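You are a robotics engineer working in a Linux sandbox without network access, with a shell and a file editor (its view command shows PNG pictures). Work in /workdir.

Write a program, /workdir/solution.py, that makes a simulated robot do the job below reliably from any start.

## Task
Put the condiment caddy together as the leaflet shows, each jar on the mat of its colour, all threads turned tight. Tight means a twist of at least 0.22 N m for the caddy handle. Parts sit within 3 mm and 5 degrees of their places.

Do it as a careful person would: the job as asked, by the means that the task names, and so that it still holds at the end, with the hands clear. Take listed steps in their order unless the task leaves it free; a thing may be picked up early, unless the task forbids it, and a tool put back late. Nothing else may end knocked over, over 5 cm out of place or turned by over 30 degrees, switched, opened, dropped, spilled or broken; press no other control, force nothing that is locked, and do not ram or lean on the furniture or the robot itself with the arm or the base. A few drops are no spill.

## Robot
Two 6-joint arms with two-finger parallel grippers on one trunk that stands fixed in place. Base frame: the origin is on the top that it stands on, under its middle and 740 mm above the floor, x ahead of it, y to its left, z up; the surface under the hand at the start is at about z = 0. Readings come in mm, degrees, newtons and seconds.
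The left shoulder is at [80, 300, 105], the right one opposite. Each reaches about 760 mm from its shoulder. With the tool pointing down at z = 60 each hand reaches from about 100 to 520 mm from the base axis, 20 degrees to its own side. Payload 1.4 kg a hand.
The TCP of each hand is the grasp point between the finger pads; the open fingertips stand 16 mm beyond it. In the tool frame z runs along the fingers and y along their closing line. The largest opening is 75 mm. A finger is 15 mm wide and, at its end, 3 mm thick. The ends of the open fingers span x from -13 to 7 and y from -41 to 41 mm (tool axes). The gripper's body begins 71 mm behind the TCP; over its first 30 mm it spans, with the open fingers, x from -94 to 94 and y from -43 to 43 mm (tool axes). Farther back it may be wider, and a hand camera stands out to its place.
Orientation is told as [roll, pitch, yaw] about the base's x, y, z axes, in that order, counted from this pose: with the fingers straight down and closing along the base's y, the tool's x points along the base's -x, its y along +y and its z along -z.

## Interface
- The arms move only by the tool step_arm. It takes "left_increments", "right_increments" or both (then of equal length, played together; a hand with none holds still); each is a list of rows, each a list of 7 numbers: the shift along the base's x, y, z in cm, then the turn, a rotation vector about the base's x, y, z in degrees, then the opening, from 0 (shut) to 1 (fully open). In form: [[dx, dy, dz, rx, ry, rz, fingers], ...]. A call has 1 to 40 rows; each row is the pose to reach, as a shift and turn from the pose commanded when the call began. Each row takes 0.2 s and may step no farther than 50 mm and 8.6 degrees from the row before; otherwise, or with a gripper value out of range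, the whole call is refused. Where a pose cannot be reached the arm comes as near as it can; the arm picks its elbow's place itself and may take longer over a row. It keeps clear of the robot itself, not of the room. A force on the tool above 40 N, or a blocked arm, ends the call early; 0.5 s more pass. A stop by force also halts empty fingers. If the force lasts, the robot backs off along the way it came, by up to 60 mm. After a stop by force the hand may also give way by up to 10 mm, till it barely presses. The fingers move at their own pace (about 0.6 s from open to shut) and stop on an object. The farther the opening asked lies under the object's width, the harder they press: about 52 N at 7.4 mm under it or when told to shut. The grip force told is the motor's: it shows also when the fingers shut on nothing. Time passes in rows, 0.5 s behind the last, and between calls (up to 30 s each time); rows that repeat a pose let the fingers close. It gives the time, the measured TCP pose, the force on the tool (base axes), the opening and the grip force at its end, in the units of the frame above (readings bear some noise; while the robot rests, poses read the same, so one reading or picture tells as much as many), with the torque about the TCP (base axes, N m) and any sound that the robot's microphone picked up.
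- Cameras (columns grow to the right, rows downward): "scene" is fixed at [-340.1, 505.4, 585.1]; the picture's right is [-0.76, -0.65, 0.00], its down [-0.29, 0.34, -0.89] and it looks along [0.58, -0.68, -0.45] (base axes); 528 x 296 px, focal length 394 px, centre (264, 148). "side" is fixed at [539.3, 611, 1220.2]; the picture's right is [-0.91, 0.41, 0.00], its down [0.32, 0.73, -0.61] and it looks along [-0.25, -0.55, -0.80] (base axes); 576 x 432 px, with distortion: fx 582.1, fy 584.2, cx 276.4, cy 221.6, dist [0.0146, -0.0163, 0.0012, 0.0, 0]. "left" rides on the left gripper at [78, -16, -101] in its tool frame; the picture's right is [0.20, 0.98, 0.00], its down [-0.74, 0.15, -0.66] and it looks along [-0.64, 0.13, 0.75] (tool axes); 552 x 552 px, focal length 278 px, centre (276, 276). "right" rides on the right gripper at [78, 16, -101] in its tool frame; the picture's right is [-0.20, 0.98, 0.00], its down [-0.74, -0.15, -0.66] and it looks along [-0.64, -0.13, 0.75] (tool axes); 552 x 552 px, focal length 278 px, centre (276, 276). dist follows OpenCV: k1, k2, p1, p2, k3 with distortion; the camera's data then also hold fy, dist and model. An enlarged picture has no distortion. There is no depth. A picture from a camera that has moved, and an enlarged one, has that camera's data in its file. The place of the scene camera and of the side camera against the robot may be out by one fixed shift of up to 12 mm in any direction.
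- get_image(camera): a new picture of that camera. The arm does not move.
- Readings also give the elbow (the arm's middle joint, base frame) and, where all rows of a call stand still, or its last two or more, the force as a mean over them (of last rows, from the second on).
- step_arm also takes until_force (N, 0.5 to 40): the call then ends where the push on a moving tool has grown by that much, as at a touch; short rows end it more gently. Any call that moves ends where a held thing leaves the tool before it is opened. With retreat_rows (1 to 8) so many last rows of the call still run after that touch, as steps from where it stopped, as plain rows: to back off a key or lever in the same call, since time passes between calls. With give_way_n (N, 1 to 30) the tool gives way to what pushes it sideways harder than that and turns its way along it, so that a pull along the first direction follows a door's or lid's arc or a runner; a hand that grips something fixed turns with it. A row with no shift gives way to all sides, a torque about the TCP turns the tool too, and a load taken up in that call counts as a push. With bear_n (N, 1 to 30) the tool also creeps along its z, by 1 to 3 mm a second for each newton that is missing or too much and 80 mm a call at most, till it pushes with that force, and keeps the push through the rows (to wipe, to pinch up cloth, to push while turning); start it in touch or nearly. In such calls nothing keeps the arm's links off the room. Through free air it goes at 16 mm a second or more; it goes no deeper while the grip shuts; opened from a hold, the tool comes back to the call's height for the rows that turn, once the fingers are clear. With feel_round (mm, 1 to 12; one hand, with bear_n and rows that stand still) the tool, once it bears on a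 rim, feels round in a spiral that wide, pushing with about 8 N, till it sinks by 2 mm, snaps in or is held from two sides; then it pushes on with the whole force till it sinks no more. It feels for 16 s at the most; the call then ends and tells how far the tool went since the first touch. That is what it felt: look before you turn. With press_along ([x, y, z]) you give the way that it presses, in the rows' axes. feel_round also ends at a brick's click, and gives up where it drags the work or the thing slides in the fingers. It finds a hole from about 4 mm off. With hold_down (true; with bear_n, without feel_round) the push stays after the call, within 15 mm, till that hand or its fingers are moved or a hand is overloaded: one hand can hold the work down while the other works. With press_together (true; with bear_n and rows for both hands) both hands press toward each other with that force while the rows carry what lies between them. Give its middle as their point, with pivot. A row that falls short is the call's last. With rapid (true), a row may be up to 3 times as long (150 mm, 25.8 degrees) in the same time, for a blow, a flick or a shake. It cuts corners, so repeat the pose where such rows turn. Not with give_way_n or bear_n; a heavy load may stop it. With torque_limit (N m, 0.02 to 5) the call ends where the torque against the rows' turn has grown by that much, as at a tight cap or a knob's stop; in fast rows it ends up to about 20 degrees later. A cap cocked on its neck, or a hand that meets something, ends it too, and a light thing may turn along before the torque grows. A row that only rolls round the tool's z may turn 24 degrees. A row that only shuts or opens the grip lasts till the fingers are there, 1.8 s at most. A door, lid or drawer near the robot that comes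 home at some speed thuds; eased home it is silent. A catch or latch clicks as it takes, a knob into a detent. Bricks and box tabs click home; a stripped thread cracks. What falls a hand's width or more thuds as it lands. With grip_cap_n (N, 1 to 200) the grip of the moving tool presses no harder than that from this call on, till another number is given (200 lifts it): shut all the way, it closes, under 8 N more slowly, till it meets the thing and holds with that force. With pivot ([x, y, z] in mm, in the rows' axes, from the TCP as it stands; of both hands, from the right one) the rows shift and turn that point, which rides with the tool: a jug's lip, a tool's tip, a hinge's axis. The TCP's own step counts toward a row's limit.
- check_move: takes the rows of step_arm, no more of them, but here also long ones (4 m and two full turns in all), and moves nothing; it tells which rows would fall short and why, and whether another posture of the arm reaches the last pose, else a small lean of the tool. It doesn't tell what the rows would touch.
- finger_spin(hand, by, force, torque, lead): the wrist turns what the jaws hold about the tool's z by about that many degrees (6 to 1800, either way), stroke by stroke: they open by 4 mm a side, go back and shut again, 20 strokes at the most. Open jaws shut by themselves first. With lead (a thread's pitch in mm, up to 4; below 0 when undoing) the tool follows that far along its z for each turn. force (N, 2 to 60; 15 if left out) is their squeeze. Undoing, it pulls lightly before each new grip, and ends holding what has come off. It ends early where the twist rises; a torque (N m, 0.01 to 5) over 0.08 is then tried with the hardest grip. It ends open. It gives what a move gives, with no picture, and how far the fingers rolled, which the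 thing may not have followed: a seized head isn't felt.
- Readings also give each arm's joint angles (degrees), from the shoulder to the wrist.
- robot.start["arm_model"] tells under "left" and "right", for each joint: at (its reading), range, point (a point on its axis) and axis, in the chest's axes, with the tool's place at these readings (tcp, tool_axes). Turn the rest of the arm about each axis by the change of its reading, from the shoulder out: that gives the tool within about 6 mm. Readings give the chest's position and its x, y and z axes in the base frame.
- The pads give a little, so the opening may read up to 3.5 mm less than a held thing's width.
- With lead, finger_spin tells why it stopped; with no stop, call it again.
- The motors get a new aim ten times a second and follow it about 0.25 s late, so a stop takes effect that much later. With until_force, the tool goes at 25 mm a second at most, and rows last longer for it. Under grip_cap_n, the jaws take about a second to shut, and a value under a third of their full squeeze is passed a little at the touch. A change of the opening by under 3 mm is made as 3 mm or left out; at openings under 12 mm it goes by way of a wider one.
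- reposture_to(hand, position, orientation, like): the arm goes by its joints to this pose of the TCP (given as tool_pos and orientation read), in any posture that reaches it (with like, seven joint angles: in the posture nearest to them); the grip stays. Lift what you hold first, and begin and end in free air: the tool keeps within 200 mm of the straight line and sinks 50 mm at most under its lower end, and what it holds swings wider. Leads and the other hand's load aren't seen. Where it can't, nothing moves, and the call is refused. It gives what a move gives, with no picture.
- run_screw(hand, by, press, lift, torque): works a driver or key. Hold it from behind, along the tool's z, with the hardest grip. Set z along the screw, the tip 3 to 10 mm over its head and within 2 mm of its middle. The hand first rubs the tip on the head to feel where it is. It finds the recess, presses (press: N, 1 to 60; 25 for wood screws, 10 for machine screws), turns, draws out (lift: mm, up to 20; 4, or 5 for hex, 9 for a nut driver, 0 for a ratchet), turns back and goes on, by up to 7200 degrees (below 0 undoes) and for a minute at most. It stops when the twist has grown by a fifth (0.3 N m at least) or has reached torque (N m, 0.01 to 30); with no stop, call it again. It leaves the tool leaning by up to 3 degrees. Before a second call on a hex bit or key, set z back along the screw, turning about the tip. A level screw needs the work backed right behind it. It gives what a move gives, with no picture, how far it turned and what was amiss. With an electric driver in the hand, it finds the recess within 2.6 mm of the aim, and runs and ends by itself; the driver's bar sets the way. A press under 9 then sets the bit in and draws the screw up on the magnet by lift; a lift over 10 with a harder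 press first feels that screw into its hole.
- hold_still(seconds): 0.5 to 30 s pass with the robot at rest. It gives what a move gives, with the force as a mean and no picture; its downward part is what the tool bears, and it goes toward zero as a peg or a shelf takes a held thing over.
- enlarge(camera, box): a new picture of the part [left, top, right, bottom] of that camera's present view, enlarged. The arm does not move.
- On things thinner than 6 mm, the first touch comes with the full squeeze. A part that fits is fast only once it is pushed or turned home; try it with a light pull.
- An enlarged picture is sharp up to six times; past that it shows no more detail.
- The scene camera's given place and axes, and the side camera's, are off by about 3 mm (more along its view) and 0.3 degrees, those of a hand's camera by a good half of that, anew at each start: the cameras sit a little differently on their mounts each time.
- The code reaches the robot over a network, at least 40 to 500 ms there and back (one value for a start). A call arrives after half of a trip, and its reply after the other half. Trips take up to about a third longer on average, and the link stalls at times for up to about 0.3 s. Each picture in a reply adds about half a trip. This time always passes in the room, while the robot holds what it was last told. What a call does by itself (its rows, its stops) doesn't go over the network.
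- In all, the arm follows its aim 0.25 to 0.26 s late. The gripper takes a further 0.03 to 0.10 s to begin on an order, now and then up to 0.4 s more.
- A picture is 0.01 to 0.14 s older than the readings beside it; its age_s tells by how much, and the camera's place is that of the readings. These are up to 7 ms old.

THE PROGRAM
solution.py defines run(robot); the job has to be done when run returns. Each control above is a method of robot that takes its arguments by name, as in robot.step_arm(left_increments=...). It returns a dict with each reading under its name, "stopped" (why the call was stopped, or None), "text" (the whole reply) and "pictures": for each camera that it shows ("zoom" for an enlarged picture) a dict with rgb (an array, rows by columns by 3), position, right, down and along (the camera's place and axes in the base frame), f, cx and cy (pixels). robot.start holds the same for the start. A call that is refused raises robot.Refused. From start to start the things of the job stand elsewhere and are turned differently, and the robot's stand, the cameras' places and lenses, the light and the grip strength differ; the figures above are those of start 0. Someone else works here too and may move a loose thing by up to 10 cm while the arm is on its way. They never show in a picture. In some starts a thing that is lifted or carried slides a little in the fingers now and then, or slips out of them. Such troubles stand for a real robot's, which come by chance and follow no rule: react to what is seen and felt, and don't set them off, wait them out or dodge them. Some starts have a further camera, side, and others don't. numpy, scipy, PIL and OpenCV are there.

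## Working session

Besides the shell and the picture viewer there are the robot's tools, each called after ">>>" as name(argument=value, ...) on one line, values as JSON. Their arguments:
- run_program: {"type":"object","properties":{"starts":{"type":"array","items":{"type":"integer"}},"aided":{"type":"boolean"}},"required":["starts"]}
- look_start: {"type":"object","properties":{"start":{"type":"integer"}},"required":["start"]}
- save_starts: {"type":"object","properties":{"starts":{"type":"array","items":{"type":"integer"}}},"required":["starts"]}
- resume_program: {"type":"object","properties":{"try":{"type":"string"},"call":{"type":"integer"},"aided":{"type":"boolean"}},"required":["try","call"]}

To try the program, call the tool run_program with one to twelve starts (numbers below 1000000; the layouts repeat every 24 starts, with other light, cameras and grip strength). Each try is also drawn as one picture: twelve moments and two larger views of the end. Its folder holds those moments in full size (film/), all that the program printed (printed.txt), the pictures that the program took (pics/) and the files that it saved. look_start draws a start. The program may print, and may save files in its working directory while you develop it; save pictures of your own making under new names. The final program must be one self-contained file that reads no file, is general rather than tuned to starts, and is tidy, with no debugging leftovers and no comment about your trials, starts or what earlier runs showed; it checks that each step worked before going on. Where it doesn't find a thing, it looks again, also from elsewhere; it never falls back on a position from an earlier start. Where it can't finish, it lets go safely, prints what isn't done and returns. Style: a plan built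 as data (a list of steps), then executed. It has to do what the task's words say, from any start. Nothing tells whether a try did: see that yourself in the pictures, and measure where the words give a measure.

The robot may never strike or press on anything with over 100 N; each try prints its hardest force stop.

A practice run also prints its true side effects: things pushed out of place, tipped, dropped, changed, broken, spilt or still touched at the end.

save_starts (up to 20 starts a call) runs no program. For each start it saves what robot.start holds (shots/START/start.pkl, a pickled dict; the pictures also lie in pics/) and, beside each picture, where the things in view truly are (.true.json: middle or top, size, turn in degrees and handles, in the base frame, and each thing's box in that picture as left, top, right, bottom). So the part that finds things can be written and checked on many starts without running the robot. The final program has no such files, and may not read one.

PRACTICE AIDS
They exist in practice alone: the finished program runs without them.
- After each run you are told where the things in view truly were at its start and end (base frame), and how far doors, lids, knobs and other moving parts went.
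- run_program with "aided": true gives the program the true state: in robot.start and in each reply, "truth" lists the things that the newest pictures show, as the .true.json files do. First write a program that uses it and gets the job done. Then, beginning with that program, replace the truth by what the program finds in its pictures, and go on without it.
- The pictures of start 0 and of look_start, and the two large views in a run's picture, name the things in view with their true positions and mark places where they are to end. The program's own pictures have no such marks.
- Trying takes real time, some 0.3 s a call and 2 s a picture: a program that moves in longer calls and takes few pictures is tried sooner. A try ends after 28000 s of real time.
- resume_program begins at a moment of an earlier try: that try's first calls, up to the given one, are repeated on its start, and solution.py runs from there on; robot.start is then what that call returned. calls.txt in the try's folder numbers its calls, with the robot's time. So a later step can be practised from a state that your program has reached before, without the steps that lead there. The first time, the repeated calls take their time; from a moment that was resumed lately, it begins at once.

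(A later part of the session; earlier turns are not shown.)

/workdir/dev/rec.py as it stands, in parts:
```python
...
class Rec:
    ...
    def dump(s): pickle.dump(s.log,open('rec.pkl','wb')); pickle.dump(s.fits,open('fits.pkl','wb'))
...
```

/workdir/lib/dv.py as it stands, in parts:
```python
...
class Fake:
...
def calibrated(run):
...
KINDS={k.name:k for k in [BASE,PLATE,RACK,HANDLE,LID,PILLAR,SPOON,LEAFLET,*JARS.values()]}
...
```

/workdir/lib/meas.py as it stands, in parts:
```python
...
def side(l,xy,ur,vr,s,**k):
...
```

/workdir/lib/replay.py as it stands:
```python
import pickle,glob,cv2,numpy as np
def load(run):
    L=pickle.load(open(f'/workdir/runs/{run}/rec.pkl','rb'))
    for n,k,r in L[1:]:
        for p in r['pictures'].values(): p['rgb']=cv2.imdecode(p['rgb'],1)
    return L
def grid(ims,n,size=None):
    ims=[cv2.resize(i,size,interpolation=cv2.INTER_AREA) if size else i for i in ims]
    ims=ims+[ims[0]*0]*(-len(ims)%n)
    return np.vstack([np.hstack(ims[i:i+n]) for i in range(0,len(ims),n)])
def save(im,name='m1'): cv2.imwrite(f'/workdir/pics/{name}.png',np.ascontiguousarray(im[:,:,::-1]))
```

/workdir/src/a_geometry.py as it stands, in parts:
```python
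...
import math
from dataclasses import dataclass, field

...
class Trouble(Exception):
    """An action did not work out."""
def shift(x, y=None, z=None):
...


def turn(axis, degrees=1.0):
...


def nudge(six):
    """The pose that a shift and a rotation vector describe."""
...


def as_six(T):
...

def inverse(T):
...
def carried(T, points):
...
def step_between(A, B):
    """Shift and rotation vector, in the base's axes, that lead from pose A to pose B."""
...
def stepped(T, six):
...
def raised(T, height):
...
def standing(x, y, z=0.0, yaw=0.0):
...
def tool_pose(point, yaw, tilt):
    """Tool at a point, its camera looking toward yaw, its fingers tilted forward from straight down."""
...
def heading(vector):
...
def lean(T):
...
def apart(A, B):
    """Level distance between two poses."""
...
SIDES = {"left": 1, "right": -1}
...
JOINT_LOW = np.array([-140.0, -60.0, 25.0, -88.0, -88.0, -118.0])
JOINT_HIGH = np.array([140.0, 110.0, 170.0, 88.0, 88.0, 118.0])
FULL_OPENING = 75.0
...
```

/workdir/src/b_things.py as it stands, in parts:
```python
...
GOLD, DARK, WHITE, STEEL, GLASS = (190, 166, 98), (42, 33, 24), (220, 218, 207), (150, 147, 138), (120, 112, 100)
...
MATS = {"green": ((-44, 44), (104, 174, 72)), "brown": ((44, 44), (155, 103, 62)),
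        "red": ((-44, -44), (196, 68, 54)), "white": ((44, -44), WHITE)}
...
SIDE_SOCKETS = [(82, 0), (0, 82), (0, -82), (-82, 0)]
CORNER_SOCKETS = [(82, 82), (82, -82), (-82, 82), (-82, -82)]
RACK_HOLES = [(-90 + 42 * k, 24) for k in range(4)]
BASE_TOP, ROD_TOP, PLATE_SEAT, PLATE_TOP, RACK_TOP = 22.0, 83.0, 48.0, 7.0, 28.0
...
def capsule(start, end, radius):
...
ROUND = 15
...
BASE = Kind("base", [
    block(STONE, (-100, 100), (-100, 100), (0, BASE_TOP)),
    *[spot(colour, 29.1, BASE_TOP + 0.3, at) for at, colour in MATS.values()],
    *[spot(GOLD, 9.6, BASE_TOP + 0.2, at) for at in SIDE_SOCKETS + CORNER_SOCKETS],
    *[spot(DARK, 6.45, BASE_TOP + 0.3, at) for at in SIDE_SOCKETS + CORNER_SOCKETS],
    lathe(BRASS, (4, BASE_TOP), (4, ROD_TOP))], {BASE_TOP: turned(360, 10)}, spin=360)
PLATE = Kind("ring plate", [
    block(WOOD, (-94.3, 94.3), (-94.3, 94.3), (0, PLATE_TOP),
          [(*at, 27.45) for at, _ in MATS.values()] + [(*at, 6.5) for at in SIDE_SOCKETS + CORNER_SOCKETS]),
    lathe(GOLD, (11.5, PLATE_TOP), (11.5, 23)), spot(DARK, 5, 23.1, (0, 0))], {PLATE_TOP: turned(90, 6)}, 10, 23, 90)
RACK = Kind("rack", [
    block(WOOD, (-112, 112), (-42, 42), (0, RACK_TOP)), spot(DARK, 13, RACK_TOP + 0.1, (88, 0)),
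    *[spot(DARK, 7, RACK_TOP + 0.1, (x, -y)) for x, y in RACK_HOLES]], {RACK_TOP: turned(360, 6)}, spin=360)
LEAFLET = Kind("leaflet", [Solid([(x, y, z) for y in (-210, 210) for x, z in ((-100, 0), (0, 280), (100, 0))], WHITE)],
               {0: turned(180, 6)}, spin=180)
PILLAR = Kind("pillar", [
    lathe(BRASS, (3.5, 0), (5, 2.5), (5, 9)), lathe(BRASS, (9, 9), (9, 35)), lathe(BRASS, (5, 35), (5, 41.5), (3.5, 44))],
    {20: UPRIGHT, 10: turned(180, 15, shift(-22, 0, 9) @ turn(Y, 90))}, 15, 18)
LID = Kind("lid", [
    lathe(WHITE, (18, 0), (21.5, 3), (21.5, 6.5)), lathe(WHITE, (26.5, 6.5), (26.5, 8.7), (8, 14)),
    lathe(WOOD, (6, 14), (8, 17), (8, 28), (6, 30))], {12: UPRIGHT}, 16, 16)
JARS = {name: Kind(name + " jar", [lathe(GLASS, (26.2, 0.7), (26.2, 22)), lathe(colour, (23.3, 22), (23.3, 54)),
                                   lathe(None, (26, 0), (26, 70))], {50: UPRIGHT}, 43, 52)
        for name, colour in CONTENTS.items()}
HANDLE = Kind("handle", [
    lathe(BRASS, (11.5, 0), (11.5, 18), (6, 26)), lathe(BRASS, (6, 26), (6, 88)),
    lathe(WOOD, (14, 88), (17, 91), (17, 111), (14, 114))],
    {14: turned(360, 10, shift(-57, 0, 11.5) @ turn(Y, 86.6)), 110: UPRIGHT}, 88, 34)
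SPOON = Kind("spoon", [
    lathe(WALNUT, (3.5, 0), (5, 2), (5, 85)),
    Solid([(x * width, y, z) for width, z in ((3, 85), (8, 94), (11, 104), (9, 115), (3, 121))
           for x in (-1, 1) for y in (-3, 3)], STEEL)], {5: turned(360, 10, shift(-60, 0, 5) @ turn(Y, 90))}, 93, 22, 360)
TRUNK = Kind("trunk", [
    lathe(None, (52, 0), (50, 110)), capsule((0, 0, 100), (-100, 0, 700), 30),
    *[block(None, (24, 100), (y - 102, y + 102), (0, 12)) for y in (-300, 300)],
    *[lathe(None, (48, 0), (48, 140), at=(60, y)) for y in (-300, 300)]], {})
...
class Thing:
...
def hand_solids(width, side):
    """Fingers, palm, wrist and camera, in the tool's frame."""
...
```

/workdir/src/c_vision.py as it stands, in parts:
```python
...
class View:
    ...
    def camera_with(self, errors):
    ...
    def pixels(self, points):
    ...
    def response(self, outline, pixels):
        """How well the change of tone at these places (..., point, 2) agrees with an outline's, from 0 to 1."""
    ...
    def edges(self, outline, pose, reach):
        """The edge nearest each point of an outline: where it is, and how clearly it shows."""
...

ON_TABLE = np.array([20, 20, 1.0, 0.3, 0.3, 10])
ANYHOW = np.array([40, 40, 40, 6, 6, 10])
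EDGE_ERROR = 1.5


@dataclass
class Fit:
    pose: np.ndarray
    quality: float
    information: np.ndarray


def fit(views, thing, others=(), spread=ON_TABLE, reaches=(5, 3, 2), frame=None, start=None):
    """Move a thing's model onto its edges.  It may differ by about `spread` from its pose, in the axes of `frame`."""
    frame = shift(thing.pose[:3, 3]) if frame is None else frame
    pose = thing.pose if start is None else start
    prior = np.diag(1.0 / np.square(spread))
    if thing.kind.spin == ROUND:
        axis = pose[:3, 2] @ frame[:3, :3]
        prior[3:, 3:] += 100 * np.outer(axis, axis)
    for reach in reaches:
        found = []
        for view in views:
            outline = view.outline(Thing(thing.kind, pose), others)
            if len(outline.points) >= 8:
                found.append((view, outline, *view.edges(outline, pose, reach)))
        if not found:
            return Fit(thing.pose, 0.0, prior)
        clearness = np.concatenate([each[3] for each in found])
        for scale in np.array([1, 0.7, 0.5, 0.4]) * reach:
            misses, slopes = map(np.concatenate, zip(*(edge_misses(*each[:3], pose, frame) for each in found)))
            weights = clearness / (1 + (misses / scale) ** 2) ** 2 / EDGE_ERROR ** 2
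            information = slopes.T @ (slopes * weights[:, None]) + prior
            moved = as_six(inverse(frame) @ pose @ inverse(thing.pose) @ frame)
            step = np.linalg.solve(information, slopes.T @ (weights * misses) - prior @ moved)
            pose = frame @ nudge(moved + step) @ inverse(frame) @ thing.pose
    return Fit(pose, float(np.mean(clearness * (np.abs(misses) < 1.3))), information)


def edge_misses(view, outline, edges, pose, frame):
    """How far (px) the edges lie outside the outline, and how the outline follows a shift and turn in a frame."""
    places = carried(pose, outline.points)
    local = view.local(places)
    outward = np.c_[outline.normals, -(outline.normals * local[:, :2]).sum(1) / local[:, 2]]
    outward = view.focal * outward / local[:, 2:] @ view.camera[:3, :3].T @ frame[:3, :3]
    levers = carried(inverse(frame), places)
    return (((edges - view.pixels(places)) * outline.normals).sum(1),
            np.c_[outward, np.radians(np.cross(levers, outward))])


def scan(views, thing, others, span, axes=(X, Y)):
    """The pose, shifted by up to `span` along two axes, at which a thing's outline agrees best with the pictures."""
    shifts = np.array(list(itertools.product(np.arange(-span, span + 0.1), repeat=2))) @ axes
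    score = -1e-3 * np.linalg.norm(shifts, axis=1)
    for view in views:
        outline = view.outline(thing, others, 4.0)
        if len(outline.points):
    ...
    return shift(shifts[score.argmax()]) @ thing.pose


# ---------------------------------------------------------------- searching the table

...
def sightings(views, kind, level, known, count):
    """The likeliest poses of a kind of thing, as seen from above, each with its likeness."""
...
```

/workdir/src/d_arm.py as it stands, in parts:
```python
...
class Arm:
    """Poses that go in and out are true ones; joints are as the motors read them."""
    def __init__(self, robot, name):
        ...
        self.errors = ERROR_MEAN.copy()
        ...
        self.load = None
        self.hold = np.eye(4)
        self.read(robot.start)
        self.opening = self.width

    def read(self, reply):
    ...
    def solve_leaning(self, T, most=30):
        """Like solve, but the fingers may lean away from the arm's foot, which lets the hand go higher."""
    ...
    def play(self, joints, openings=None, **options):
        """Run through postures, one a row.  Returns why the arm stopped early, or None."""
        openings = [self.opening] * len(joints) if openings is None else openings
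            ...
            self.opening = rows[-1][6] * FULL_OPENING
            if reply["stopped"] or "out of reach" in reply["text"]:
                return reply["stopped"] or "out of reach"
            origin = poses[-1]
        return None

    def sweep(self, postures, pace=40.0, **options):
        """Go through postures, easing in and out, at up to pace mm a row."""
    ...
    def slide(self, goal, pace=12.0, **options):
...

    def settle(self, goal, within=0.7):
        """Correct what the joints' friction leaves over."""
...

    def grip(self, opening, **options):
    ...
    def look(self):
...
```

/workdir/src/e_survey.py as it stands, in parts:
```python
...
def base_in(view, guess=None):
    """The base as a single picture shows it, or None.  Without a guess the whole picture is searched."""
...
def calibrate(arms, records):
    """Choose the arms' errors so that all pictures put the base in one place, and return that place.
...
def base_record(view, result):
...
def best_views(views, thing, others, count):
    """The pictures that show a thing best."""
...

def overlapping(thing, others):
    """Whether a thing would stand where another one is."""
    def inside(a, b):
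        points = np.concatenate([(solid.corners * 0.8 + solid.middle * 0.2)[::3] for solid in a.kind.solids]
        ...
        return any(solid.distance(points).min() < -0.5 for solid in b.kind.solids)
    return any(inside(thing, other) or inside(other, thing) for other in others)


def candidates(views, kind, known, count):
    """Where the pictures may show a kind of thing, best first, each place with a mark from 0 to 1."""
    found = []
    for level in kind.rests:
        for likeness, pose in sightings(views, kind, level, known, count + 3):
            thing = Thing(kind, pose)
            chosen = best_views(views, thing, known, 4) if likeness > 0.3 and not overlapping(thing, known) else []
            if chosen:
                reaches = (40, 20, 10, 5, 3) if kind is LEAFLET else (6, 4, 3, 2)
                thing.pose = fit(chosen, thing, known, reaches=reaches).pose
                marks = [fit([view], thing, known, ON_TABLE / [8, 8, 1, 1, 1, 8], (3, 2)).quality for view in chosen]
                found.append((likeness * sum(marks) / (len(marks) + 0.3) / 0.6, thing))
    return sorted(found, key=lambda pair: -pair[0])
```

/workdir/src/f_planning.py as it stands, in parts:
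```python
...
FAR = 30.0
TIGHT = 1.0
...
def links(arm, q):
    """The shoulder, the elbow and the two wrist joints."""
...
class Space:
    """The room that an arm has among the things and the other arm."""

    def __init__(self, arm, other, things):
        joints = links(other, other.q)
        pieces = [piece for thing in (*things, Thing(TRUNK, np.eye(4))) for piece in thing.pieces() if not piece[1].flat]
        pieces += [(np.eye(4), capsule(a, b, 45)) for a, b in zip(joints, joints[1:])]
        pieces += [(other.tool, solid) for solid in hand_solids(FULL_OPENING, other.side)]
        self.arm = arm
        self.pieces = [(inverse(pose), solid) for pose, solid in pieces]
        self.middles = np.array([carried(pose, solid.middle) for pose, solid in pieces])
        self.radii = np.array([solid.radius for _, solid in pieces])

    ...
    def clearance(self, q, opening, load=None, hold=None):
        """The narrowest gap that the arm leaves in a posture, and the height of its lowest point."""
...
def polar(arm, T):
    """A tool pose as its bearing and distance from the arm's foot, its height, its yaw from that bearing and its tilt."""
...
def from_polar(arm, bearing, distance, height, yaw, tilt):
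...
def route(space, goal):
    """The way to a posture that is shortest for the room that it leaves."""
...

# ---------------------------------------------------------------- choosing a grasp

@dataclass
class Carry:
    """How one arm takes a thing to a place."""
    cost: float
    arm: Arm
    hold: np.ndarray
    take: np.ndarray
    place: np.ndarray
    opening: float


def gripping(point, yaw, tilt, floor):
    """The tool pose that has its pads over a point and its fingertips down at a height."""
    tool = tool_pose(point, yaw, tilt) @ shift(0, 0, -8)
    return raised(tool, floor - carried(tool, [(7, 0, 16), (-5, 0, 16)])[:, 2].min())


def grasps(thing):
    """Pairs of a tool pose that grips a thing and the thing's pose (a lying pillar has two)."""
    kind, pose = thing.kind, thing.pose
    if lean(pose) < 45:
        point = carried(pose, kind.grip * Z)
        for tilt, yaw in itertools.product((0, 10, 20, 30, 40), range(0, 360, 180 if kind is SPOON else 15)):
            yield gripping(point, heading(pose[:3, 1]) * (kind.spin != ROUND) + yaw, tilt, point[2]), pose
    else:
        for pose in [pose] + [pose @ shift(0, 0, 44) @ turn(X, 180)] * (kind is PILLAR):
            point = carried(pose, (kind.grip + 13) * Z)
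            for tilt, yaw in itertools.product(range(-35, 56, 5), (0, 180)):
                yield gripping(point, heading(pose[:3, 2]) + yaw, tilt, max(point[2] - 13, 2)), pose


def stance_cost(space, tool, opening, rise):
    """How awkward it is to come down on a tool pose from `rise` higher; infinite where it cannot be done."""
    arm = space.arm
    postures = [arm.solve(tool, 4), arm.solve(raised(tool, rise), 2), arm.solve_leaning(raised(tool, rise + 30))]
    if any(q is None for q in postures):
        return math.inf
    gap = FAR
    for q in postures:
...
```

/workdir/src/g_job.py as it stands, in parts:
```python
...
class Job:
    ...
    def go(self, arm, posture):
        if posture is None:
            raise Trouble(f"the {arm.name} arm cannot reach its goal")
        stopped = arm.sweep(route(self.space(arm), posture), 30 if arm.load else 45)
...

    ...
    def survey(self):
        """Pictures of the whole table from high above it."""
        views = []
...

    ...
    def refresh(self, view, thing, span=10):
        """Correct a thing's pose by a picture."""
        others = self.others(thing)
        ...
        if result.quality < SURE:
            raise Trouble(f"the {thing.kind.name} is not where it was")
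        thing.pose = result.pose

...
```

```bash
cd /workdir && python3 - <<'E'
p='src/c_vision.py'; s=open(p).read()
a=s.index('ON_TABLE = '); b=s.index('def edge_misses')
s=s[:a]+'''ON_TABLE = np.array([20, 20, 1.0, 0.3, 0.3, 10])
ANYHOW = np.array([40, 40, 40, 6, 6, 10])
EDGE_ERROR, SWELL = 1.5, 0.7


@dataclass
class Fit:
    pose: np.ndarray
    quality: float
    information: np.ndarray


def fit(views, thing, others=(), spread=ON_TABLE, reaches=(5, 3, 2), frame=None, start=None):
    """Move a thing's model onto its edges.  It may differ by about `spread` from its pose, in the axes of `frame`.

    All edges together may lie about SWELL pixels outside the outline without that moving the model.
    """
    frame = shift(thing.pose[:3, 3]) if frame is None else frame
    pose = thing.pose if start is None else start
    prior = np.diag(1.0 / np.square(spread))
    if thing.kind.spin == ROUND:
        axis = pose[:3, 2] @ frame[:3, :3]
        prior[3:, 3:] += 100 * np.outer(axis, axis)
    swell = 0.0
    for reach in reaches:
        found = []
        for view in views:
            outline = view.outline(Thing(thing.kind, pose), others)
            if len(outline.points) >= 8:
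                found.append((view, outline, *view.edges(outline, pose, reach)))
        if not found:
            return Fit(thing.pose, 0.0, prior)
        clearness = np.concatenate([each[3] for each in found])
        for scale in np.array([1, 0.7, 0.5, 0.4]) * reach:
            misses, slopes = map(np.concatenate, zip(*(edge_misses(*each[:3], pose, frame) for each in found)))
            weights = clearness / (1 + ((misses - swell) / scale) ** 2) ** 2 / EDGE_ERROR ** 2
            shares = weights / (weights.sum() + SWELL ** -2)
            weighted = (slopes - shares @ slopes) * weights[:, None]
            information = weighted.T @ slopes + prior
            moved = as_six(inverse(frame) @ pose @ inverse(thing.pose) @ frame)
            step = np.linalg.solve(information, misses @ weighted - prior @ moved)
            swell = np.clip(shares @ (misses - slopes @ step), -SWELL, SWELL)
            pose = frame @ nudge(moved + step) @ inverse(frame) @ thing.pose
    return Fit(pose, float(np.mean(clearness * (np.abs(misses - swell) < 1.3))), information)


'''+s[b:]
a=s.index('def scan('); b=s.index('# ---------------------------------------------------------------- searching')
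s=s[:a]+'''def scan(view, thing, others, frame, spans):
    """The pose at which a thing's outline agrees best with a picture, among shifts and turns in a frame's axes."""
    outline = view.outline(thing, others, 4.0)
    if len(outline.points) == 0:
        return thing.pose
    moves = np.array(list(itertools.product(*spans)), float)
    poses = frame @ np.array([nudge(move) for move in moves]) @ inverse(frame) @ thing.pose
    places = outline.points @ poses[:, :3, :3].transpose(0, 2, 1) + poses[:, None, :3, 3]
    return poses[np.argmax(view.response(outline, view.pixels(places)).mean(1) - 3e-3 * np.linalg.norm(moves, axis=1))]


def refit(view, thing, others, spread, frame, spans):
    """Fit a thing where it is thought to be, or farther off if it clearly shows better there."""
    near = fit([view], thing, others, spread, (3, 2), frame)
    if near.quality > 0.85:
        return near
    far = fit([view], Thing(thing.kind, scan(view, thing, others, frame, spans)), others, spread, (3, 2), frame)
    return far if far.quality > near.quality + 0.12 else near


'''+s[b:]
s=s.replace('reaches=(5, 3, 2), frame=None, start=None):','reaches=(5, 3, 2), frame=None):').replace("    pose = thing.pose if start is None else start\n","    pose = thing.pose\n")
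open(p,'w').write(s)

p='src/f_planning.py'; s=open(p).read()
a=s.index('# ---------------------------------------------------------------- choosing a grasp')
s=s[:a]+'''# ---------------------------------------------------------------- choosing a grasp

SPARE_OPENING = 13.0
TAKE_RISE = 28.0


@dataclass
class Seat:
    """A place for a thing, given on a support (None: on the table).  Going in, it passes rims at these heights."""
    support: Thing
    local: np.ndarray
    rims: tuple = (0,)
    spin: int = ROUND

    @property
    def pose(self):
        return self.support.pose @ self.local if self.support else self.local

    def turned(self):
        return [replace(self, local=self.local @ T) for T in turned(360, self.spin)]


@dataclass
class Carry:
    """An arm's way to bring a thing, which lies at `take`, to a seat.  `hold` is its pose in the tool's frame."""
    cost: float
    arm: Arm = None
    thing: Thing = None
    hold: np.ndarray = None
    take: np.ndarray = None
    seat: Seat = None


def gripping(point, yaw, tilt, floor):
    """The tool pose that has its pads over a point and its fingertips down at a height."""
    tool = tool_pose(point, yaw, tilt) @ shift(0, 0, -8)
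    return raised(tool, floor - carried(tool, [(7, 0, 16), (-5, 0, 16)])[:, 2].min())


def grasps(thing, tilts):
    """The ways to hold a thing, each with the poses that the thing can be said to have."""
    kind, pose = thing.kind, thing.pose
    if lean(pose) < 45:
        for tilt, yaw in itertools.product(tilts, (90, 270) if kind is SPOON else range(0, kind.spin, ROUND)):
            yield inverse(gripping(kind.grip * Z, yaw, tilt, kind.grip)), [pose @ T for T in turned(360, kind.spin)]
    else:
        for pose in [pose] + [pose @ shift(0, 0, 44) @ turn(X, 180)] * (kind is PILLAR):
            point = carried(pose, (kind.grip + 12) * Z)
            for tilt, yaw in itertools.product(range(-35, 56, 5), (0, 180)):
                tool = gripping(point, heading(pose[:3, 2]) + yaw, tilt, max(point[2] - 13, 2))
                yield inverse(tool) @ pose, [pose]


def awkwardness(space, tool, rise):
    """The cost of coming down on a tool pose from `rise` higher, obstacles aside, and the postures that it takes."""
    arm = space.arm
    postures = []
    for solve, height in ((arm.solve, 0), (arm.solve, rise), (arm.solve_leaning, rise + 30)):
        postures.append(solve(raised(tool, height)))
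        if postures[-1] is None:
            return math.inf, []
    _, _, _, yaw, tilt = polar(arm, tool)
    margin = min(np.minimum(q - JOINT_LOW, JOINT_HIGH - q).min() for q in postures[:2])
    failed = sum(np.linalg.norm(step_between(tool, each)) < 25 for each in arm.failures)
    return abs(yaw) / 60 + (tilt / 25) ** 2 + max(60 - postures[0][2], 0) / 8 + max(5 - margin, 0) + 3 * failed, postures


def best_stance(space, tools, opening, rise, bound=math.inf):
    """The cost and the number of the easiest of some tool poses; the cost is infinite if none stays under a bound."""
    best = (math.inf, 0)
    for (cost, postures), number in sorted(zip((awkwardness(space, tool, rise) for tool in tools), itertools.count()),
                                           key=lambda entry: entry[0][0]):
        if cost >= bound:
            break
        gaps, heights = zip(*(space.clearance(q, opening) for q in postures))
        if min(gaps + heights) >= TIGHT and cost + 20 / min(gaps) - 20 / FAR < bound:
            bound = cost + 20 / min(gaps) - 20 / FAR
            best = (bound, number)
    return best


def best_seating(space, kind, hold, seat, bound=math.inf):
    """The cost of putting a held thing on a seat, and that seat turned the easiest way."""
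    seats = seat.turned()
    cost, number = best_stance(space, [each.pose @ inverse(hold) for each in seats], kind.width + SPARE_OPENING,
                               seat.rims[0] + 8, bound)
    return cost, seats[number]


def best_carry(space, thing, seat, tilts, bound=math.inf):
    """An arm's easiest way to bring a thing to a seat; its cost is infinite if none stays under a bound."""
    best = Carry(math.inf)
    for hold, poses in grasps(thing, tilts):
        cost, number = best_stance(space, [pose @ inverse(hold) for pose in poses], thing.kind.width + SPARE_OPENING,
                                   TAKE_RISE, bound)
        if cost < bound:
            more, turned_seat = best_seating(space, thing.kind, hold, seat, bound - cost)
            if cost + more < bound:
                bound = cost + more
                best = Carry(bound, space.arm, thing, hold, poses[number], turned_seat)
    return best
'''
open(p,'w').write(s)
p='src/a_geometry.py'; s=open(p).read()
s=s.replace('from dataclasses import dataclass, field','from dataclasses import dataclass, replace')
open(p,'w').write(s)

p='src/d_arm.py'; s=open(p).read()
s=s.replace('''        self.hold = np.eye(4)
''','''        self.hold = np.eye(4)
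        self.failures = []
''',1)
s=s.replace('''        """Run through postures, one a row.  Returns why the arm stopped early, or None."""''','''        """Run through postures, one a row.  Returns whether a stop that was asked for has ended that early."""''')
s=s.replace('''            if reply["stopped"] or "out of reach" in reply["text"]:
                return reply["stopped"] or "out of reach"
            origin = poses[-1]
        return None
''','''            if reply["stopped"] and options:
                return True
            if reply["stopped"]:
                raise Trouble(f"the {self.name} arm was stopped: {reply['stopped']}")
            origin = poses[-1]
        return False
''')
s=s.replace('''    def settle(self''','''    def glide(self, poses):
        """Go through those of some poses that can be reached, leaning where need be."""
        postures = [q for q in map(self.solve_leaning, poses) if q is not None]
        if postures:
            self.sweep(postures, 15)

    def rise(self, height):
        self.glide([raised(self.tool, part) for part in np.linspace(0, height, 5)[1:]])

    def lower(self, goal, press=0.0):
        """Go down to a pose, and aim `press` below it.  Returns how far short of the pose the tool stays."""
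        self.slide(raised(goal, -press), 5)
        return self.tool[2, 3] - goal[2, 3]

    def settle(self''')
open(p,'w').write(s)

p='src/e_survey.py'; s=open(p).read()
a=s.index('def candidates(')
s=s[:a]+'''def candidates(views, kind, known, count):
    """Where the pictures may show a kind of thing, best first, each place with a mark from 0 to 1."""
    guesses = [guess for level in kind.rests for guess in sightings(views, kind, level, known, count + 3)]
    guesses += [(0.8, rack.pose @ hole) for rack in known if rack.kind is RACK and kind is SPOON for hole in RACK_HOLES]
    found = []
    for likeness, pose in guesses:
        thing = Thing(kind, pose)
        chosen = best_views(views, thing, known, 4) if likeness > 0.3 and not overlapping(thing, known) else []
        if chosen:
            reaches = (40, 20, 10, 5, 3) if kind is LEAFLET else (6, 4, 3, 2)
            thing.pose = fit(chosen, thing, known, leeway(thing), reaches).pose
            marks = [fit([view], thing, known, np.minimum(leeway(thing), 2), (3, 2)).quality for view in chosen]
            found.append((likeness * sum(marks) / (len(marks) + 0.3) / 0.6, thing))
    return sorted(found, key=lambda pair: -pair[0])
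'''
s=s.replace('''def overlapping(thing, others):
    """Whether a thing would stand where another one is."""
''','''def in_hole(thing):
    return thing.kind is SPOON and lean(thing.pose) < 45


def leeway(thing):
    """By about how much a thing at rest may differ from the pose that it is thought to have."""
    return np.array([2, 2, 0.5, 2, 2, 0.3]) if in_hole(thing) else ON_TABLE


def overlapping(thing, others):
    """Whether a thing would stand where another one is."""
''')
s=s.replace('''    return any(inside(thing, other) or inside(other, thing) for other in others)''',
'''    return any(inside(thing, other) or inside(other, thing) for other in others
               if not (in_hole(thing) and other.kind is RACK))''')
open(p,'w').write(s)
p='src/b_things.py'; s=open(p).read()
s=s.replace('RACK_HOLES = [(-90 + 42 * k, 24) for k in range(4)]','RACK_HOLES = [shift(-90 + 42 * k, 24, 8) for k in range(4)]')
s=s.replace('*[spot(DARK, 7, RACK_TOP + 0.1, (x, -y)) for x, y in RACK_HOLES]]','*[spot(DARK, 7, RACK_TOP + 0.1, (hole[0, 3], -24)) for hole in RACK_HOLES]]')
open(p,'w').write(s)
E
cat > src/g_bench.py <<'E'


# ---------------------------------------------------------------- knowing where everything is

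SURVEY = [(-65, 1), (-30, 1), (5, 1), (40, 1), (75, 1), (60, -1), (25, -1), (-10, -1), (-45, -1), (-75, -1)]
ALL_ROUND = [(150, 0, 15), (135, 60, 10), (125, 105, 0), (170, 0, 40), (135, -60, 10), (125, -105, 0)]
CLOSE = [(150, 35, 15), (150, -35, 15)]
WIDE = [(200, 55, 20), (220, 0, 20), (200, -55, 20)]
STOCK = {LEAFLET: 1, PLATE: 1, RACK: 1, SPOON: 4, HANDLE: 1, LID: 4, **dict.fromkeys(JARS.values(), 1), PILLAR: 4}
POSSIBLE, SEEN, CERTAIN = 0.25, 0.35, 0.65
IN_HAND = np.array([0.8, 0.6, 3, 0.7, 3, 3])


def parked(arm):
    return np.array([70.0 * arm.side, 0, 75, 84, 0, 0])


class Bench:
    """The two arms and the things on the table.  `caddy` lists the base and the parts that are on it."""

    def __init__(self, robot):
        self.arms = [Arm(robot, name) for name in SIDES]
        self.things = []
        self.caddy = []

    def other(self, arm):
        return self.arms[1 - self.arms.index(arm)]

    def others(self, thing):
        return [each for each in self.things if each is not thing]

    def loose(self):
        held = [arm.load for arm in self.arms]
        return [thing for thing in self.things if thing not in self.caddy + held and thing.kind is not LEAFLET]

    def missing(self, kind):
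        return STOCK[kind] - sum(thing.kind is kind for thing in self.things)

    def go(self, arm, posture):
        if posture is None:
            raise Trouble(f"the {arm.name} arm cannot reach its goal")
        arm.sweep(route(Space(arm, self.other(arm), self.others(arm.load)), posture), 30 if arm.load else 45)

    def park(self, arm):
        if np.abs(arm.q - parked(arm)).max() > 3:
            self.go(arm, parked(arm))

    # ------------------------------------------------------------ taking pictures

    def survey(self, shift_by=0):
        """Pictures of the whole table from high above it."""
        views = []
        for arm in self.arms:
            self.park(self.other(arm))
            arm.opening = 0
            postures = [np.array([swing + shift_by, 5, 75, 84, 25 * way, -100.0 * way]) * [arm.side, 1, 1, 1, arm.side, arm.side]
                        for swing, way in SURVEY]
            self.go(arm, postures[0])
            views.append(arm.look())
            for posture in postures[1:]:
                arm.sweep([posture], 45)
                views.append(arm.look())
        return views

    def glances(self, place, stances, arm=None):
        """Pictures of a place from above it, or from as near as the hand comes, at some heights, yaws and tilts."""
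        arm = arm or self.arms[int(place[1, 3] < 0)]
        self.park(self.other(arm))
        arm.opening = 0
        space = Space(arm, self.other(arm), self.things)
        bearing, distance = polar(arm, place)[:2]
        views = []
        for stance in stances:
            for nearer in (0, 40, -40, 80, -80, 120, 160, 200, 240, 280):
                posture = arm.solve_leaning(from_polar(arm, bearing, distance - nearer, *stance), 10)
                if posture is not None and space.clearance(posture, 0)[0] > 20:
                    self.go(arm, posture)
                    views.append(arm.look())
                    break
        return views

    # ------------------------------------------------------------ finding things

    def get_bearings(self):
        """Find the base, calibrate both arms on it and take stock."""
        for arm in self.arms:
            arm.opening = 0
            arm.rise(120)
            arm.sweep([parked(arm)])
        views, records = [], []
        for shift_by in (0, 12, -12):
            views = self.survey(shift_by)
            records += [base_record(view, found) for view in views for found in [base_in(view)] if found]
            if len(records) >= 2:
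                break
        else:
            raise Trouble("the base is nowhere to be seen")
        base = Thing(BASE, calibrate(self.arms, records))
        self.things, self.caddy = [base], [base]
        self.take_stock(views, [LEAFLET, PLATE, RACK, SPOON])
        for arm in self.arms[::-1]:
            close = self.glances(base.pose, ALL_ROUND, arm)
            records += [base_record(view, found) for view in close for found in [base_in(view, base.pose)] if found]
            views += close
        base.pose = calibrate(self.arms, records)
        self.take_stock(views)

    def shown(self, views, thing):
        """How well the pictures show a thing near its pose, which they correct; None if it is out of their sight."""
        others = self.others(thing)
        chosen = best_views(views, thing, others, 3)
        if not chosen:
            return None
        result = fit(chosen, thing, others, leeway(thing))
        quality = max(fit([view], Thing(thing.kind, result.pose), others, np.minimum(leeway(thing), 2), (3, 2)).quality
                      for view in chosen)
        if quality > SEEN:
            thing.pose = result.pose
        return quality

    def take_stock(self, views, kinds=STOCK):
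        """Forget the things that have gone from their places, and look for those that are missing."""
        for view in views:
            view.camera = view.camera_with(view.arm.errors)
        for thing in self.loose():
            quality = self.shown(views, thing)
            if quality is not None and quality < POSSIBLE:
                self.things.remove(thing)
        for kind in filter(self.missing, kinds):
            for mark, thing in candidates(views, kind, self.things, self.missing(kind)):
                if self.missing(kind) and mark > POSSIBLE and not overlapping(thing, self.things):
                    self.things.append(thing)
                    if mark < CERTAIN and kind is not LEAFLET and not self.confirmed(thing):
                        self.things.remove(thing)

    def confirmed(self, thing):
        return (self.shown(self.glances(thing.pose, CLOSE), thing) or 0) > SEEN + 0.1

    def search(self, place, shift_by):
        """Look round a place for what has moved, and over the whole table if something is still missing."""
        self.take_stock(self.glances(place, WIDE))
        if any(map(self.missing, STOCK)):
            self.take_stock(self.survey(shift_by))

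    # ------------------------------------------------------------ keeping track of them

    def refresh(self, view, thing, span=10):
        """Correct a thing's pose by a picture."""
        ticks = np.arange(-span, span + 1)
        result = refit(view, thing, self.others(thing), leeway(thing), shift(thing.pose[:3, 3]), [ticks, ticks, *[[0]] * 4])
        if result.quality < SEEN:
            raise Trouble(f"the {thing.kind.name} is not where it was")
        thing.pose = result.pose

    def refresh_support(self, view, support):
        """Correct the pose of the caddy or the rack, with all that stands in it."""
        if support in self.caddy:
            group = self.caddy
            guide = next((thing for thing in group if thing.kind is PLATE), support)
        else:
            group = [support, *filter(in_hole, self.loose())]
            guide = support
        before = guide.pose
        self.refresh(view, guide)
        for thing in group:
            if thing is not guide:
                thing.pose = guide.pose @ inverse(before) @ thing.pose

    def refresh_hold(self, view, spread=IN_HAND):
        """See whether the thing in the hand has slid or swung."""
        arm = view.arm
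        tool = arm.tool
        frame = standing(*tool[:3, 3], heading(tool[:3, 1]) - 90)
        slides = np.arange(-15, 6) if spread[2] > 1 else [0]
        spans = [(-3, 0, 3), [0], slides, [0], np.arange(-15, 15.1, 1.5), [0]]
        result = refit(view, arm.load, self.others(arm.load), spread, frame, spans)
        if result.quality > POSSIBLE:
            arm.hold, arm.load.pose = inverse(tool) @ result.pose, result.pose
E
git 2>/dev/null; rm src/g_job.py; cat > src/h_job.py <<'E'


# ---------------------------------------------------------------- the work

ANY_TILT = (0, 10, 20, 30, 40)
EASY, DETOUR = 7.0, 3.0
PRESS, SHORT = 3.0, 3.5
TRIES = 8
WOBBLES = [(0, 0, 0), (-2.5, 0, 1.5), (2.5, 0, -1.5), (0, 2.5, 0), (0, -2.5, 0), (-5, 0, 3), (5, 0, -3)]


@dataclass
class Step:
    """Put a part on its seat on the base.  Going in, it passes rims at these heights above the seat."""
    text: str
    kind: Kind
    seat: np.ndarray
    rims: tuple
    tilts: tuple = ANY_TILT
    then: object = None


class Job(Bench):

    # ------------------------------------------------------------ choosing

    def easiest(self, things, seat, tilts, bound=math.inf, stand_in=None):
        """The easiest way to bring one of some things to a seat."""
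        best = Carry(math.inf)
        for thing, arm in itertools.product(things, self.arms):
            space = Space(arm, None, self.others(stand_in or thing))
            carry = best_carry(space, thing, seat, tilts, min(bound, best.cost))
            best = carry if carry.cost < best.cost else best
        return best

    def spots(self, thing, near):
        """Free places where a thing can stand for a while, the handiest first."""
        others = self.others(thing)
        if thing.kind is SPOON:
            seats = [Seat(rack, hole, (RACK_TOP - hole[2, 3],)) for rack in others if rack.kind is RACK for hole in RACK_HOLES]
            return [seat for seat in seats if all(apart(seat.pose, other.pose) > 15 for other in filter(in_hole, others))]
        space = Space(self.arms[0], None, others)
        radius = max(solid.half[0] for solid in thing.kind.solids) * (1.42 if thing.kind is PLATE else 1)
        rated = []
        for x, y in itertools.product(range(150, 421, 30), range(-330, 331, 30)):
            room = space.distance(np.array([(x, y, 5.0), (x, y, 60)]), radius + 90) - radius
            if room > 20:
                rated.append((math.dist((x, y), near) + 4000 / room, x, y))
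        chosen = []
        for _, x, y in sorted(rated):
            if len(chosen) < 8 and all(math.dist((x, y), place) > 80 for place in chosen):
                chosen.append((x, y))
        return [Seat(None, shift(x, y, 0)) for x, y in chosen]

    def choose(self, step, seat):
        """The next carry for a step: to the seat itself, or to a spot from where that is easier."""
        things = [thing for thing in self.loose() if thing.kind is step.kind]
        if not things:
            raise Trouble(f"no {step.kind.name} is seen")
        best = self.easiest([thing for thing in things if lean(thing.pose) < 45 or step.tilts is ANY_TILT], seat, step.tilts)
        bound = best.cost - DETOUR
        for thing in things if best.cost > EASY else []:
            for spot in self.spots(thing, (thing.pose[:2, 3] + seat.pose[:2, 3]) / 2):
                carry = self.easiest([thing], spot, ANY_TILT, bound)
                if carry.arm:
                    onward = self.easiest([Thing(step.kind, carry.seat.pose)], seat, step.tilts, bound - carry.cost, thing)
                    if onward.arm:
                        best, bound = carry, carry.cost + onward.cost
        if not best.arm:
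            raise Trouble(f"no hand can bring a {step.kind.name} to its place")
        return best

    # ------------------------------------------------------------ handling

    def take(self, carry):
        arm, thing = carry.arm, carry.thing
        thing.pose = carry.take

        def grasp(height=0.0):
            return raised(thing.pose @ inverse(carry.hold), height)

        self.park(self.other(arm))
        arm.opening = thing.kind.width + SPARE_OPENING
        self.go(arm, arm.solve_leaning(grasp(TAKE_RISE + 30)))
        self.refresh(arm.look(), thing)
        arm.glide([grasp(TAKE_RISE + 15), grasp(TAKE_RISE)])
        if arm.lower(grasp()) > SHORT + 1:
            raise Trouble(f"the fingers do not get round the {thing.kind.name}")
        self.refresh(arm.look(), thing, 4)
        arm.settle(grasp(), 1.5)
        self.close_on(arm, thing)
        arm.slide(raised(arm.tool, TAKE_RISE), 8)
        self.refresh_hold(arm.look())

    def close_on(self, arm, thing):
        arm.grip(0)
        if abs(arm.width + 1 - thing.kind.width) > 4:
            arm.grip(thing.kind.width + SPARE_OPENING)
            raise Trouble(f"the grip on the {thing.kind.name} failed")
        arm.load, arm.hold = thing, inverse(arm.tool) @ thing.pose
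        arm.hold[1, 3] -= carried(arm.hold, (thing.kind.grip + 8) * Z)[1]

    def aim(self, arm, seat, spread=IN_HAND):
        view = arm.look()
        self.refresh_hold(view, spread)
        if seat.support:
            self.refresh_support(view, seat.support)
        if arm.width < arm.load.kind.width - 6:
            raise Trouble(f"the {arm.load.kind.name} has slipped out of the hand")

    def put(self, arm, seat):
        """Bring the thing in the hand down on a seat.  Where it lands on a rim, try again a little to the side."""
        thing, wobble, wobbles = arm.load, (0, 0, 0), iter(WOBBLES)

        def goal(height):
            tool = raised(seat.pose @ inverse(arm.hold), height)
            aside = turn(Z, heading(tool[:3, 1]) - 90)[:3, :2] @ wobble[:2]
            return stepped(tool, np.r_[aside, 0, 0, wobble[2]])

        self.go(arm, arm.solve_leaning(goal(seat.rims[0] + 24)))
        for height in (8, 3):
            self.aim(arm, seat)
            arm.slide(goal(seat.rims[0] + height), 6)
        arm.settle(goal(seat.rims[0] + height), 1.0)
        for rim in seat.rims + (0,) * (seat.rims[-1] > 12):
            while arm.lower(goal(rim - 6 if rim > 12 else 0), PRESS) > SHORT:
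                wobble = next(wobbles, None)
                if wobble is None:
                    raise Trouble(f"the {thing.kind.name} does not go in")
                arm.hold = inverse(arm.tool) @ raised(thing.pose, seat.pose[2, 3] + rim - thing.pose[2, 3])
                arm.slide(goal(rim + 8), 6)
                self.aim(arm, seat, IN_HAND * [5, 1, 0.1, 1, 1, 1])
                arm.slide(goal(rim + 3), 6)
                arm.settle(goal(rim + 3), 1.0)

    def let_go(self, arm, seat):
        thing, arm.load = arm.load, None
        thing.pose = seat.pose
        arm.grip(thing.kind.width + SPARE_OPENING)
        arm.rise(60)

    # ------------------------------------------------------------ one step of the plan

    def attempt(self, step):
        """Carry a part to its seat or nearer to it.  Returns whether the step is done."""
        seat = Seat(self.caddy[0], step.seat, step.rims, ROUND if step.kind is SPOON else step.kind.spin)
        carry = self.choose(step, seat)
        arm, thing = carry.arm, carry.thing
        self.watched = thing.pose
        self.take(carry)
        self.put(arm, carry.seat)
        home = carry.seat.support is seat.support
        if home and step.then:
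            step.then(self, arm, carry.seat)
        self.let_go(arm, carry.seat)
        view = arm.look()
        if home:
            self.caddy.append(thing)
            self.refresh_support(view, seat.support)
        self.refresh(view, thing, 4)
        return home

    def do(self, step):
        for number in range(TRIES):
            if self.attempt(step):
                return
        raise Trouble("it has been tried too often")


PLAN = [
    *[Step(f"pillar {n}", PILLAR, shift(x, y, BASE_TOP - 9), (9,)) for n, (x, y) in enumerate(SIDE_SOCKETS, 1)],
    Step("ring plate", PLATE, shift(0, 0, PLATE_SEAT), (ROD_TOP - PLATE_SEAT, 9)),
    *[Step(f"{name} jar", JARS[name], shift(x, y, BASE_TOP), (33,)) for name, ((x, y), _) in MATS.items()],
    *[Step(f"lid on the {name} jar", LID, shift(x, y, BASE_TOP + 63.5), (6.5,)) for name, ((x, y), _) in MATS.items()],
    *[Step(f"spoon {n}", SPOON, shift(x, y, BASE_TOP - 9), (42, 9)) for n, (x, y) in enumerate(CORNER_SOCKETS, 1)],
    Step("handle", HANDLE, shift(0, 0, ROD_TOP - 3), (3,), (30,)),
]
E
python3 - <<'E'
p='/workdir/src/f_planning.py'; s=open(p).read()
s=s.replace('''        joints = links(other, other.q)
        pieces = [piece for thing in (*things, Thing(TRUNK, np.eye(4))) for piece in thing.pieces() if not piece[1].flat]
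        pieces += [(np.eye(4), capsule(a, b, 45)) for a, b in zip(joints, joints[1:])]
        pieces += [(other.tool, solid) for solid in hand_solids(FULL_OPENING, other.side)]
''','''        pieces = [piece for thing in (*things, Thing(TRUNK, np.eye(4))) for piece in thing.pieces() if not piece[1].flat]
        if other:
            joints = links(other, other.q)
            pieces += [(np.eye(4), capsule(a, b, 45)) for a, b in zip(joints, joints[1:])]
            pieces += [(other.tool, solid) for solid in hand_solids(FULL_OPENING, other.side)]
''').replace('among the things and the other arm."""','among the things and the other arm, if that is given."""')
open(p,'w').write(s)
E
./build.sh && echo ok
```

```text
ok
```

```bash
cd /workdir && cat > lib/offplan.py <<'E'
import sys; sys.path.insert(0,'/workdir/lib')
from dv import *
def job_from(start,things):
    j=Job(Fake(start)); j.things=[Thing(KINDS[k],p) for k,p in things]; j.caddy=[j.things[0]]
    for a in j.arms: a.q=parked(a)
    return j
def dry(j,steps=None,routes=True):
    tot=time.time()
    for step in steps or PLAN:
        for n in range(4):
            seat=Seat(j.caddy[0],step.seat,step.rims,ROUND if step.kind is SPOON else step.kind.spin); t=time.time()
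            try: c=j.choose(step,seat)
            except Trouble as e: print('  !!',step.text,e); break
            a=c.arm; tk=c.take@inverse(c.hold); pt=c.seat.pose@inverse(c.hold); t1=time.time()-t; t=time.time(); note=''
            if routes:
                try:
                    j.other(a).q=parked(j.other(a)); a.opening=a.width=c.thing.kind.width+13
                    q=a.solve_leaning(raised(tk,58)); route(Space(a,j.other(a),j.things),q); a.q=a.solve(raised(tk,28)); a.load=c.thing; a.hold=c.hold; a.opening=a.width=c.thing.kind.width
                    q=a.solve_leaning(raised(pt,c.seat.rims[0]+24)); route(Space(a,j.other(a),j.others(c.thing)),q)
                except Trouble as e: note='!! '+str(e)
                a.load=None; q=a.solve_leaning(raised(pt,60)); a.q=q if q is not None else a.solve_leaning(raised(pt,38))
            home=c.seat.support is j.caddy[0]
            print('  ',step.text[:16].ljust(16),a.name[0],'%.1f'%c.cost,polar(a,tk)[[1,3,4]].round(),polar(a,pt)[[1,3,4]].round(),'' if home else f'spot {c.seat.pose[:2,3].round()}','%.1fs %.1fs'%(t1,time.time()-t),note,flush=True)
            c.thing.pose=c.seat.pose
            if home: j.caddy.append(c.thing); break
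    print('  total %.0fs'%(time.time()-tot))
E
cat > /tmp/t.py <<'E'
import sys; sys.path.insert(0,'/workdir/lib')
from offplan import *
import os
for run in sys.argv[1:]:
    f=f'/tmp/things_{run}.pkl'; arms,V,B=calibrated(run); L=load(run)
    if not os.path.exists(f):
        known=[B]
        for kind,count in STOCK.items():
            c=candidates(V,kind,known,count); print(kind.name,np.round([m for m,_ in c],2)*100)
            for m,th in c:
                if m>0.3 and count and not overlapping(th,known): known.append(th); count-=1
        pickle.dump([(t.kind.name,t.pose) for t in known],open(f,'wb'))
    print(run); dry(job_from(L[0][2],pickle.load(open(f,'rb'))))
E
timeout 560 python3 /tmp/t.py 011_start0 011_start8
```

```text
leaflet [50. 48. 47.  9.]
ring plate [99. 34. 32. 29.]
rack [106.  38.  30.]
spoon [98. 93. 88. 83. 29. 20. 19. 15.  6.  5.]
handle [79. 24. 22. 21. 18. 11.]
lid [106. 102.  99.  97.  41.   1.   0.]
green jar [45. 36. 25.]
brown jar [58. 21.  3.]
red jar [55. 37. 21. 11.]
white jar [76.  8.  4.  3.]
pillar [74. 70. 68. 61. 32. 31. 28. 25. 13.  7.  3.  1.  0.  0.]
011_start0
   pillar 1         r 3.3 [215.   3.  10.] [341.  -5.  10.]  2.5s 2.5s 
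   pillar 2         r 4.8 [134. -35.  10.] [281.   7.  10.]  2.2s 2.8s 
   pillar 3         r 4.9 [484.   4.  20.] [262.  -4.  20.]  1.5s 3.3s 
   pillar 4         r 5.8 [271.  22.  20.] [177. -25.  20.]  1.0s 2.1s 
   ring plate       r 4.9 [561.  -7.  30.] [257.   8.  30.]  0.5s 3.9s 
   green jar        r 2.2 [163. -25.   0.] [228.  11.   0.]  0.4s 4.6s 
   brown jar        r 1.4 [304.  -4.   0.] [312.   1.   0.]  0.6s 3.3s 
   red jar          r 1.4 [236.   3.   0.] [216.   4.   0.]  0.3s 5.3s 
   white jar        r 1.8 [400.   0.  10.] [302.   3.  10.]  0.6s 5.3s 
   lid on the green r 2.7 [442.  -2.  10.] [226.  -4.  10.]  1.3s 4.9s 
   lid on the brown r 5.5 [535.  25.  30.] [308.   1.  30.]  1.0s 5.1s 
   lid on the red j r 6.1 [569.  -0.  30.] [212.   4.  30.]  0.8s 5.3s 
   lid on the white r 6.2 [544.  35.  30.] [300.   3.  30.]  0.3s 3.7s 
   spoon 1          r 3.6 [364.  19.   9.] [358.  12.  10.]  0.4s 2.6s 
   spoon 2          r 3.8 [380.  25.   9.] [344. -22.  10.]  0.4s 2.7s 
   spoon 3          r 4.0 [399.  30.   9.] [209.  -2.  10.]  0.4s 3.5s 
   spoon 4          r 2.6 [420.  35.  20.] [182.   1.  20.]  0.1s 3.0s 
   handle           r 11.1 [333.  -2. -15.] [363.   5.  72.] spot [270.   0.] 2.8s 6.3s 
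   handle           r 3.1 [362.   5.  30.] [257.  -7.  30.]  0.1s 3.2s 
  total 91s
leaflet [62. 60. 58. 45.]
ring plate [96. 33. 32.]
rack [106.  40.  27.]
spoon [80. 79. 76. 74. 16. 15. 11.  7.  7.  5.  4.]
handle [95. 40. 32. 29. 17.  9.  8.  7.]
lid [106. 102.  82.  78.  37.  24.]
green jar [63. 59. 10.  3.]
brown jar [66. 55.]
red jar [68. 46. 44.  9.]
white jar [83.  7.  6.  4.]
pillar [89. 86. 72. 70. 49. 33. 29. 27. 24. 18. 16.  0.]
011_start8
   pillar 1         r 2.8 [235.  -0.   0.] [384.  -0.   0.]  2.1s 4.0s 
   pillar 2         r 4.4 [474.   9.  10.] [371.  -3.  10.]  2.4s 5.6s 
   pillar 3         r 6.0 [433.  98.   0.] [274.   6.   0.]  1.9s 4.6s 
   pillar 4         r 7.6 [263.  30.  45.] [131. -29. -45.] spot [ 180. -330.] 11.7s 5.7s 
   pillar 4         r 4.0 [124. -61.   0.] [256.  -4.   0.]  0.7s 5.4s 
   ring plate       l 3.1 [301. -29.  20.] [484.  12.  20.]  0.6s 3.7s 
   green jar        r 1.7 [219.  -6.   0.] [314.  -4.   0.]  0.6s 3.4s 
   brown jar        r 3.1 [418. -62.  10.] [376.   6.  10.]  1.3s 3.3s 
   red jar          r 2.2 [178. -10.  -0.] [254. -21.   0.]  0.6s 3.1s 
   white jar        r 3.4 [306. -37.   0.] [330. -12.   0.]  1.2s 3.8s 
   lid on the green r 1.5 [279.  -1.  -0.] [314.  -4.   0.]  1.3s 5.9s 
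   lid on the brown r 2.0 [355.  -6.  10.] [376.   6.  10.]  0.9s 4.7s 
   lid on the red j l 4.5 [259.   7.  30.] [499.   4.  30.]  0.5s 2.3s 
   lid on the white l 0.5 [162.  21.  -0.] [242.   0.   0.] spot [180.  90.] 3.8s 3.6s 
   lid on the white r 2.0 [407.   2.  10.] [328.   3.  10.]  0.6s 4.1s 
   spoon 1          r 4.4 [346.  12.  19.] [429.   5.  20.]  0.3s 1.8s 
   spoon 2          r 1.4 [357.  18.   9.] [349.  -4.  10.]  0.2s 2.5s 
   spoon 3          r 4.6 [340.  -2.  10.] [321.   1.  10.]  0.2s 1.8s 
   spoon 4          r 0.7 [341.   5.   9.] [200.  11.  10.]  0.1s 2.2s 
  !! handle no hand can bring a handle to its place
  total 103s
```

```bash
cd /workdir && cat > /tmp/t2.py <<'E'
import sys; sys.path.insert(0,'/workdir/lib')
from offplan import *
run='011_start8'; L=pickle.load(open(f'runs/{run}/rec.pkl','rb'))
j=job_from(L[0][2],pickle.load(open(f'/tmp/things_{run}.pkl','rb')))
h=[t for t in j.things if t.kind is HANDLE][0]; print(h.pose[:3,3],h.pose[:3,2],[ (t.kind.name,t.pose[:3,3],heading(t.pose[:3,0])) for t in j.things[:4]])
j.things=[t for t in j.things if t.kind in (BASE,RACK,LEAFLET,HANDLE)]
sp=Space(j.arms[1],None,j.others(h))
for hold,poses in grasps(h,ANY_TILT):
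    T=poses[0]@inverse(hold); print(polar(sp.arm,T),awkwardness(sp,T,28)[0],best_stance(sp,[T],47,28))
import cProfile,pstats
j=job_from(L[0][2],pickle.load(open(f'/tmp/things_{run}.pkl','rb')))
cProfile.run('dry(j,PLAN[:2]+PLAN[5:7])','/tmp/prof'); pstats.Stats('/tmp/prof').sort_stats('tottime').print_stats(14)
E
timeout 300 python3 /tmp/t2.py | grep -v 'inf (inf'
```

```text
[ 592.3 -477.1   11.1] [-0.6 -0.8  0.1] [('base', array([ 315.6, -114.2,    0. ]), -1.7791191306435041), ('leaflet', array([ 613.5, -141.4,   -0.1]), 0.34039403182032674), ('ring plate', array([314.2, 134.5,   4.5]), 73.47454338642436), ('rack', array([ 379.8, -355.4,   -0.7]), -86.36447698930778)]
   pillar 1         r 2.8 [235.  -0.   0.] [384.  -0.   0.]  2.5s 3.9s 
   pillar 2         r 4.4 [474.   9.  10.] [371.  -3.  10.]  2.2s 5.8s 
   green jar        r 1.0 [219.  -6.   0.] [314.  26.   0.]  0.5s 3.2s 
   brown jar        r 2.3 [418. -62.  10.] [376.   6.  10.]  0.8s 3.3s 
  total 22s
Fri Dec 25 17:14:23 2026    /tmp/prof

         8073325 function calls (8073293 primitive calls) in 22.243 seconds

   Ordered by: internal time
   List reduced from 240 to 14 due to restriction <14>

   ncalls  tottime  percall  cumtime  percall filename:lineno(function)
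   149863    5.573    0.000    5.573    0.000 {Rodrigues}
   351885    1.821    0.000    1.821    0.000 {method 'reduce' of 'numpy.ufunc' objects}
    17325    1.476    0.000    4.819    0.000 /tmp/all.py:860(distance)
    96763    1.023    0.000    1.057    0.000 /tmp/all.py:58(carried)
   149863    0.980    0.000    7.199    0.000 /tmp/all.py:34(turn)
    35801    0.907    0.000    3.068    0.000 /tmp/all.py:135(backward)
    11909    0.488    0.000    3.195    0.000 /tmp/all.py:126(forward)
    30673    0.436    0.000    2.185    0.000 /tmp/all.py:67(stepped)
    35801    0.396    0.000    5.557    0.000 /tmp/all.py:627(solve)
    33652    0.356    0.000    0.855    0.000 /tmp/all.py:152(gravity_torques)
   458676    0.348    0.000    0.348    0.000 {built-in method numpy.array}
```

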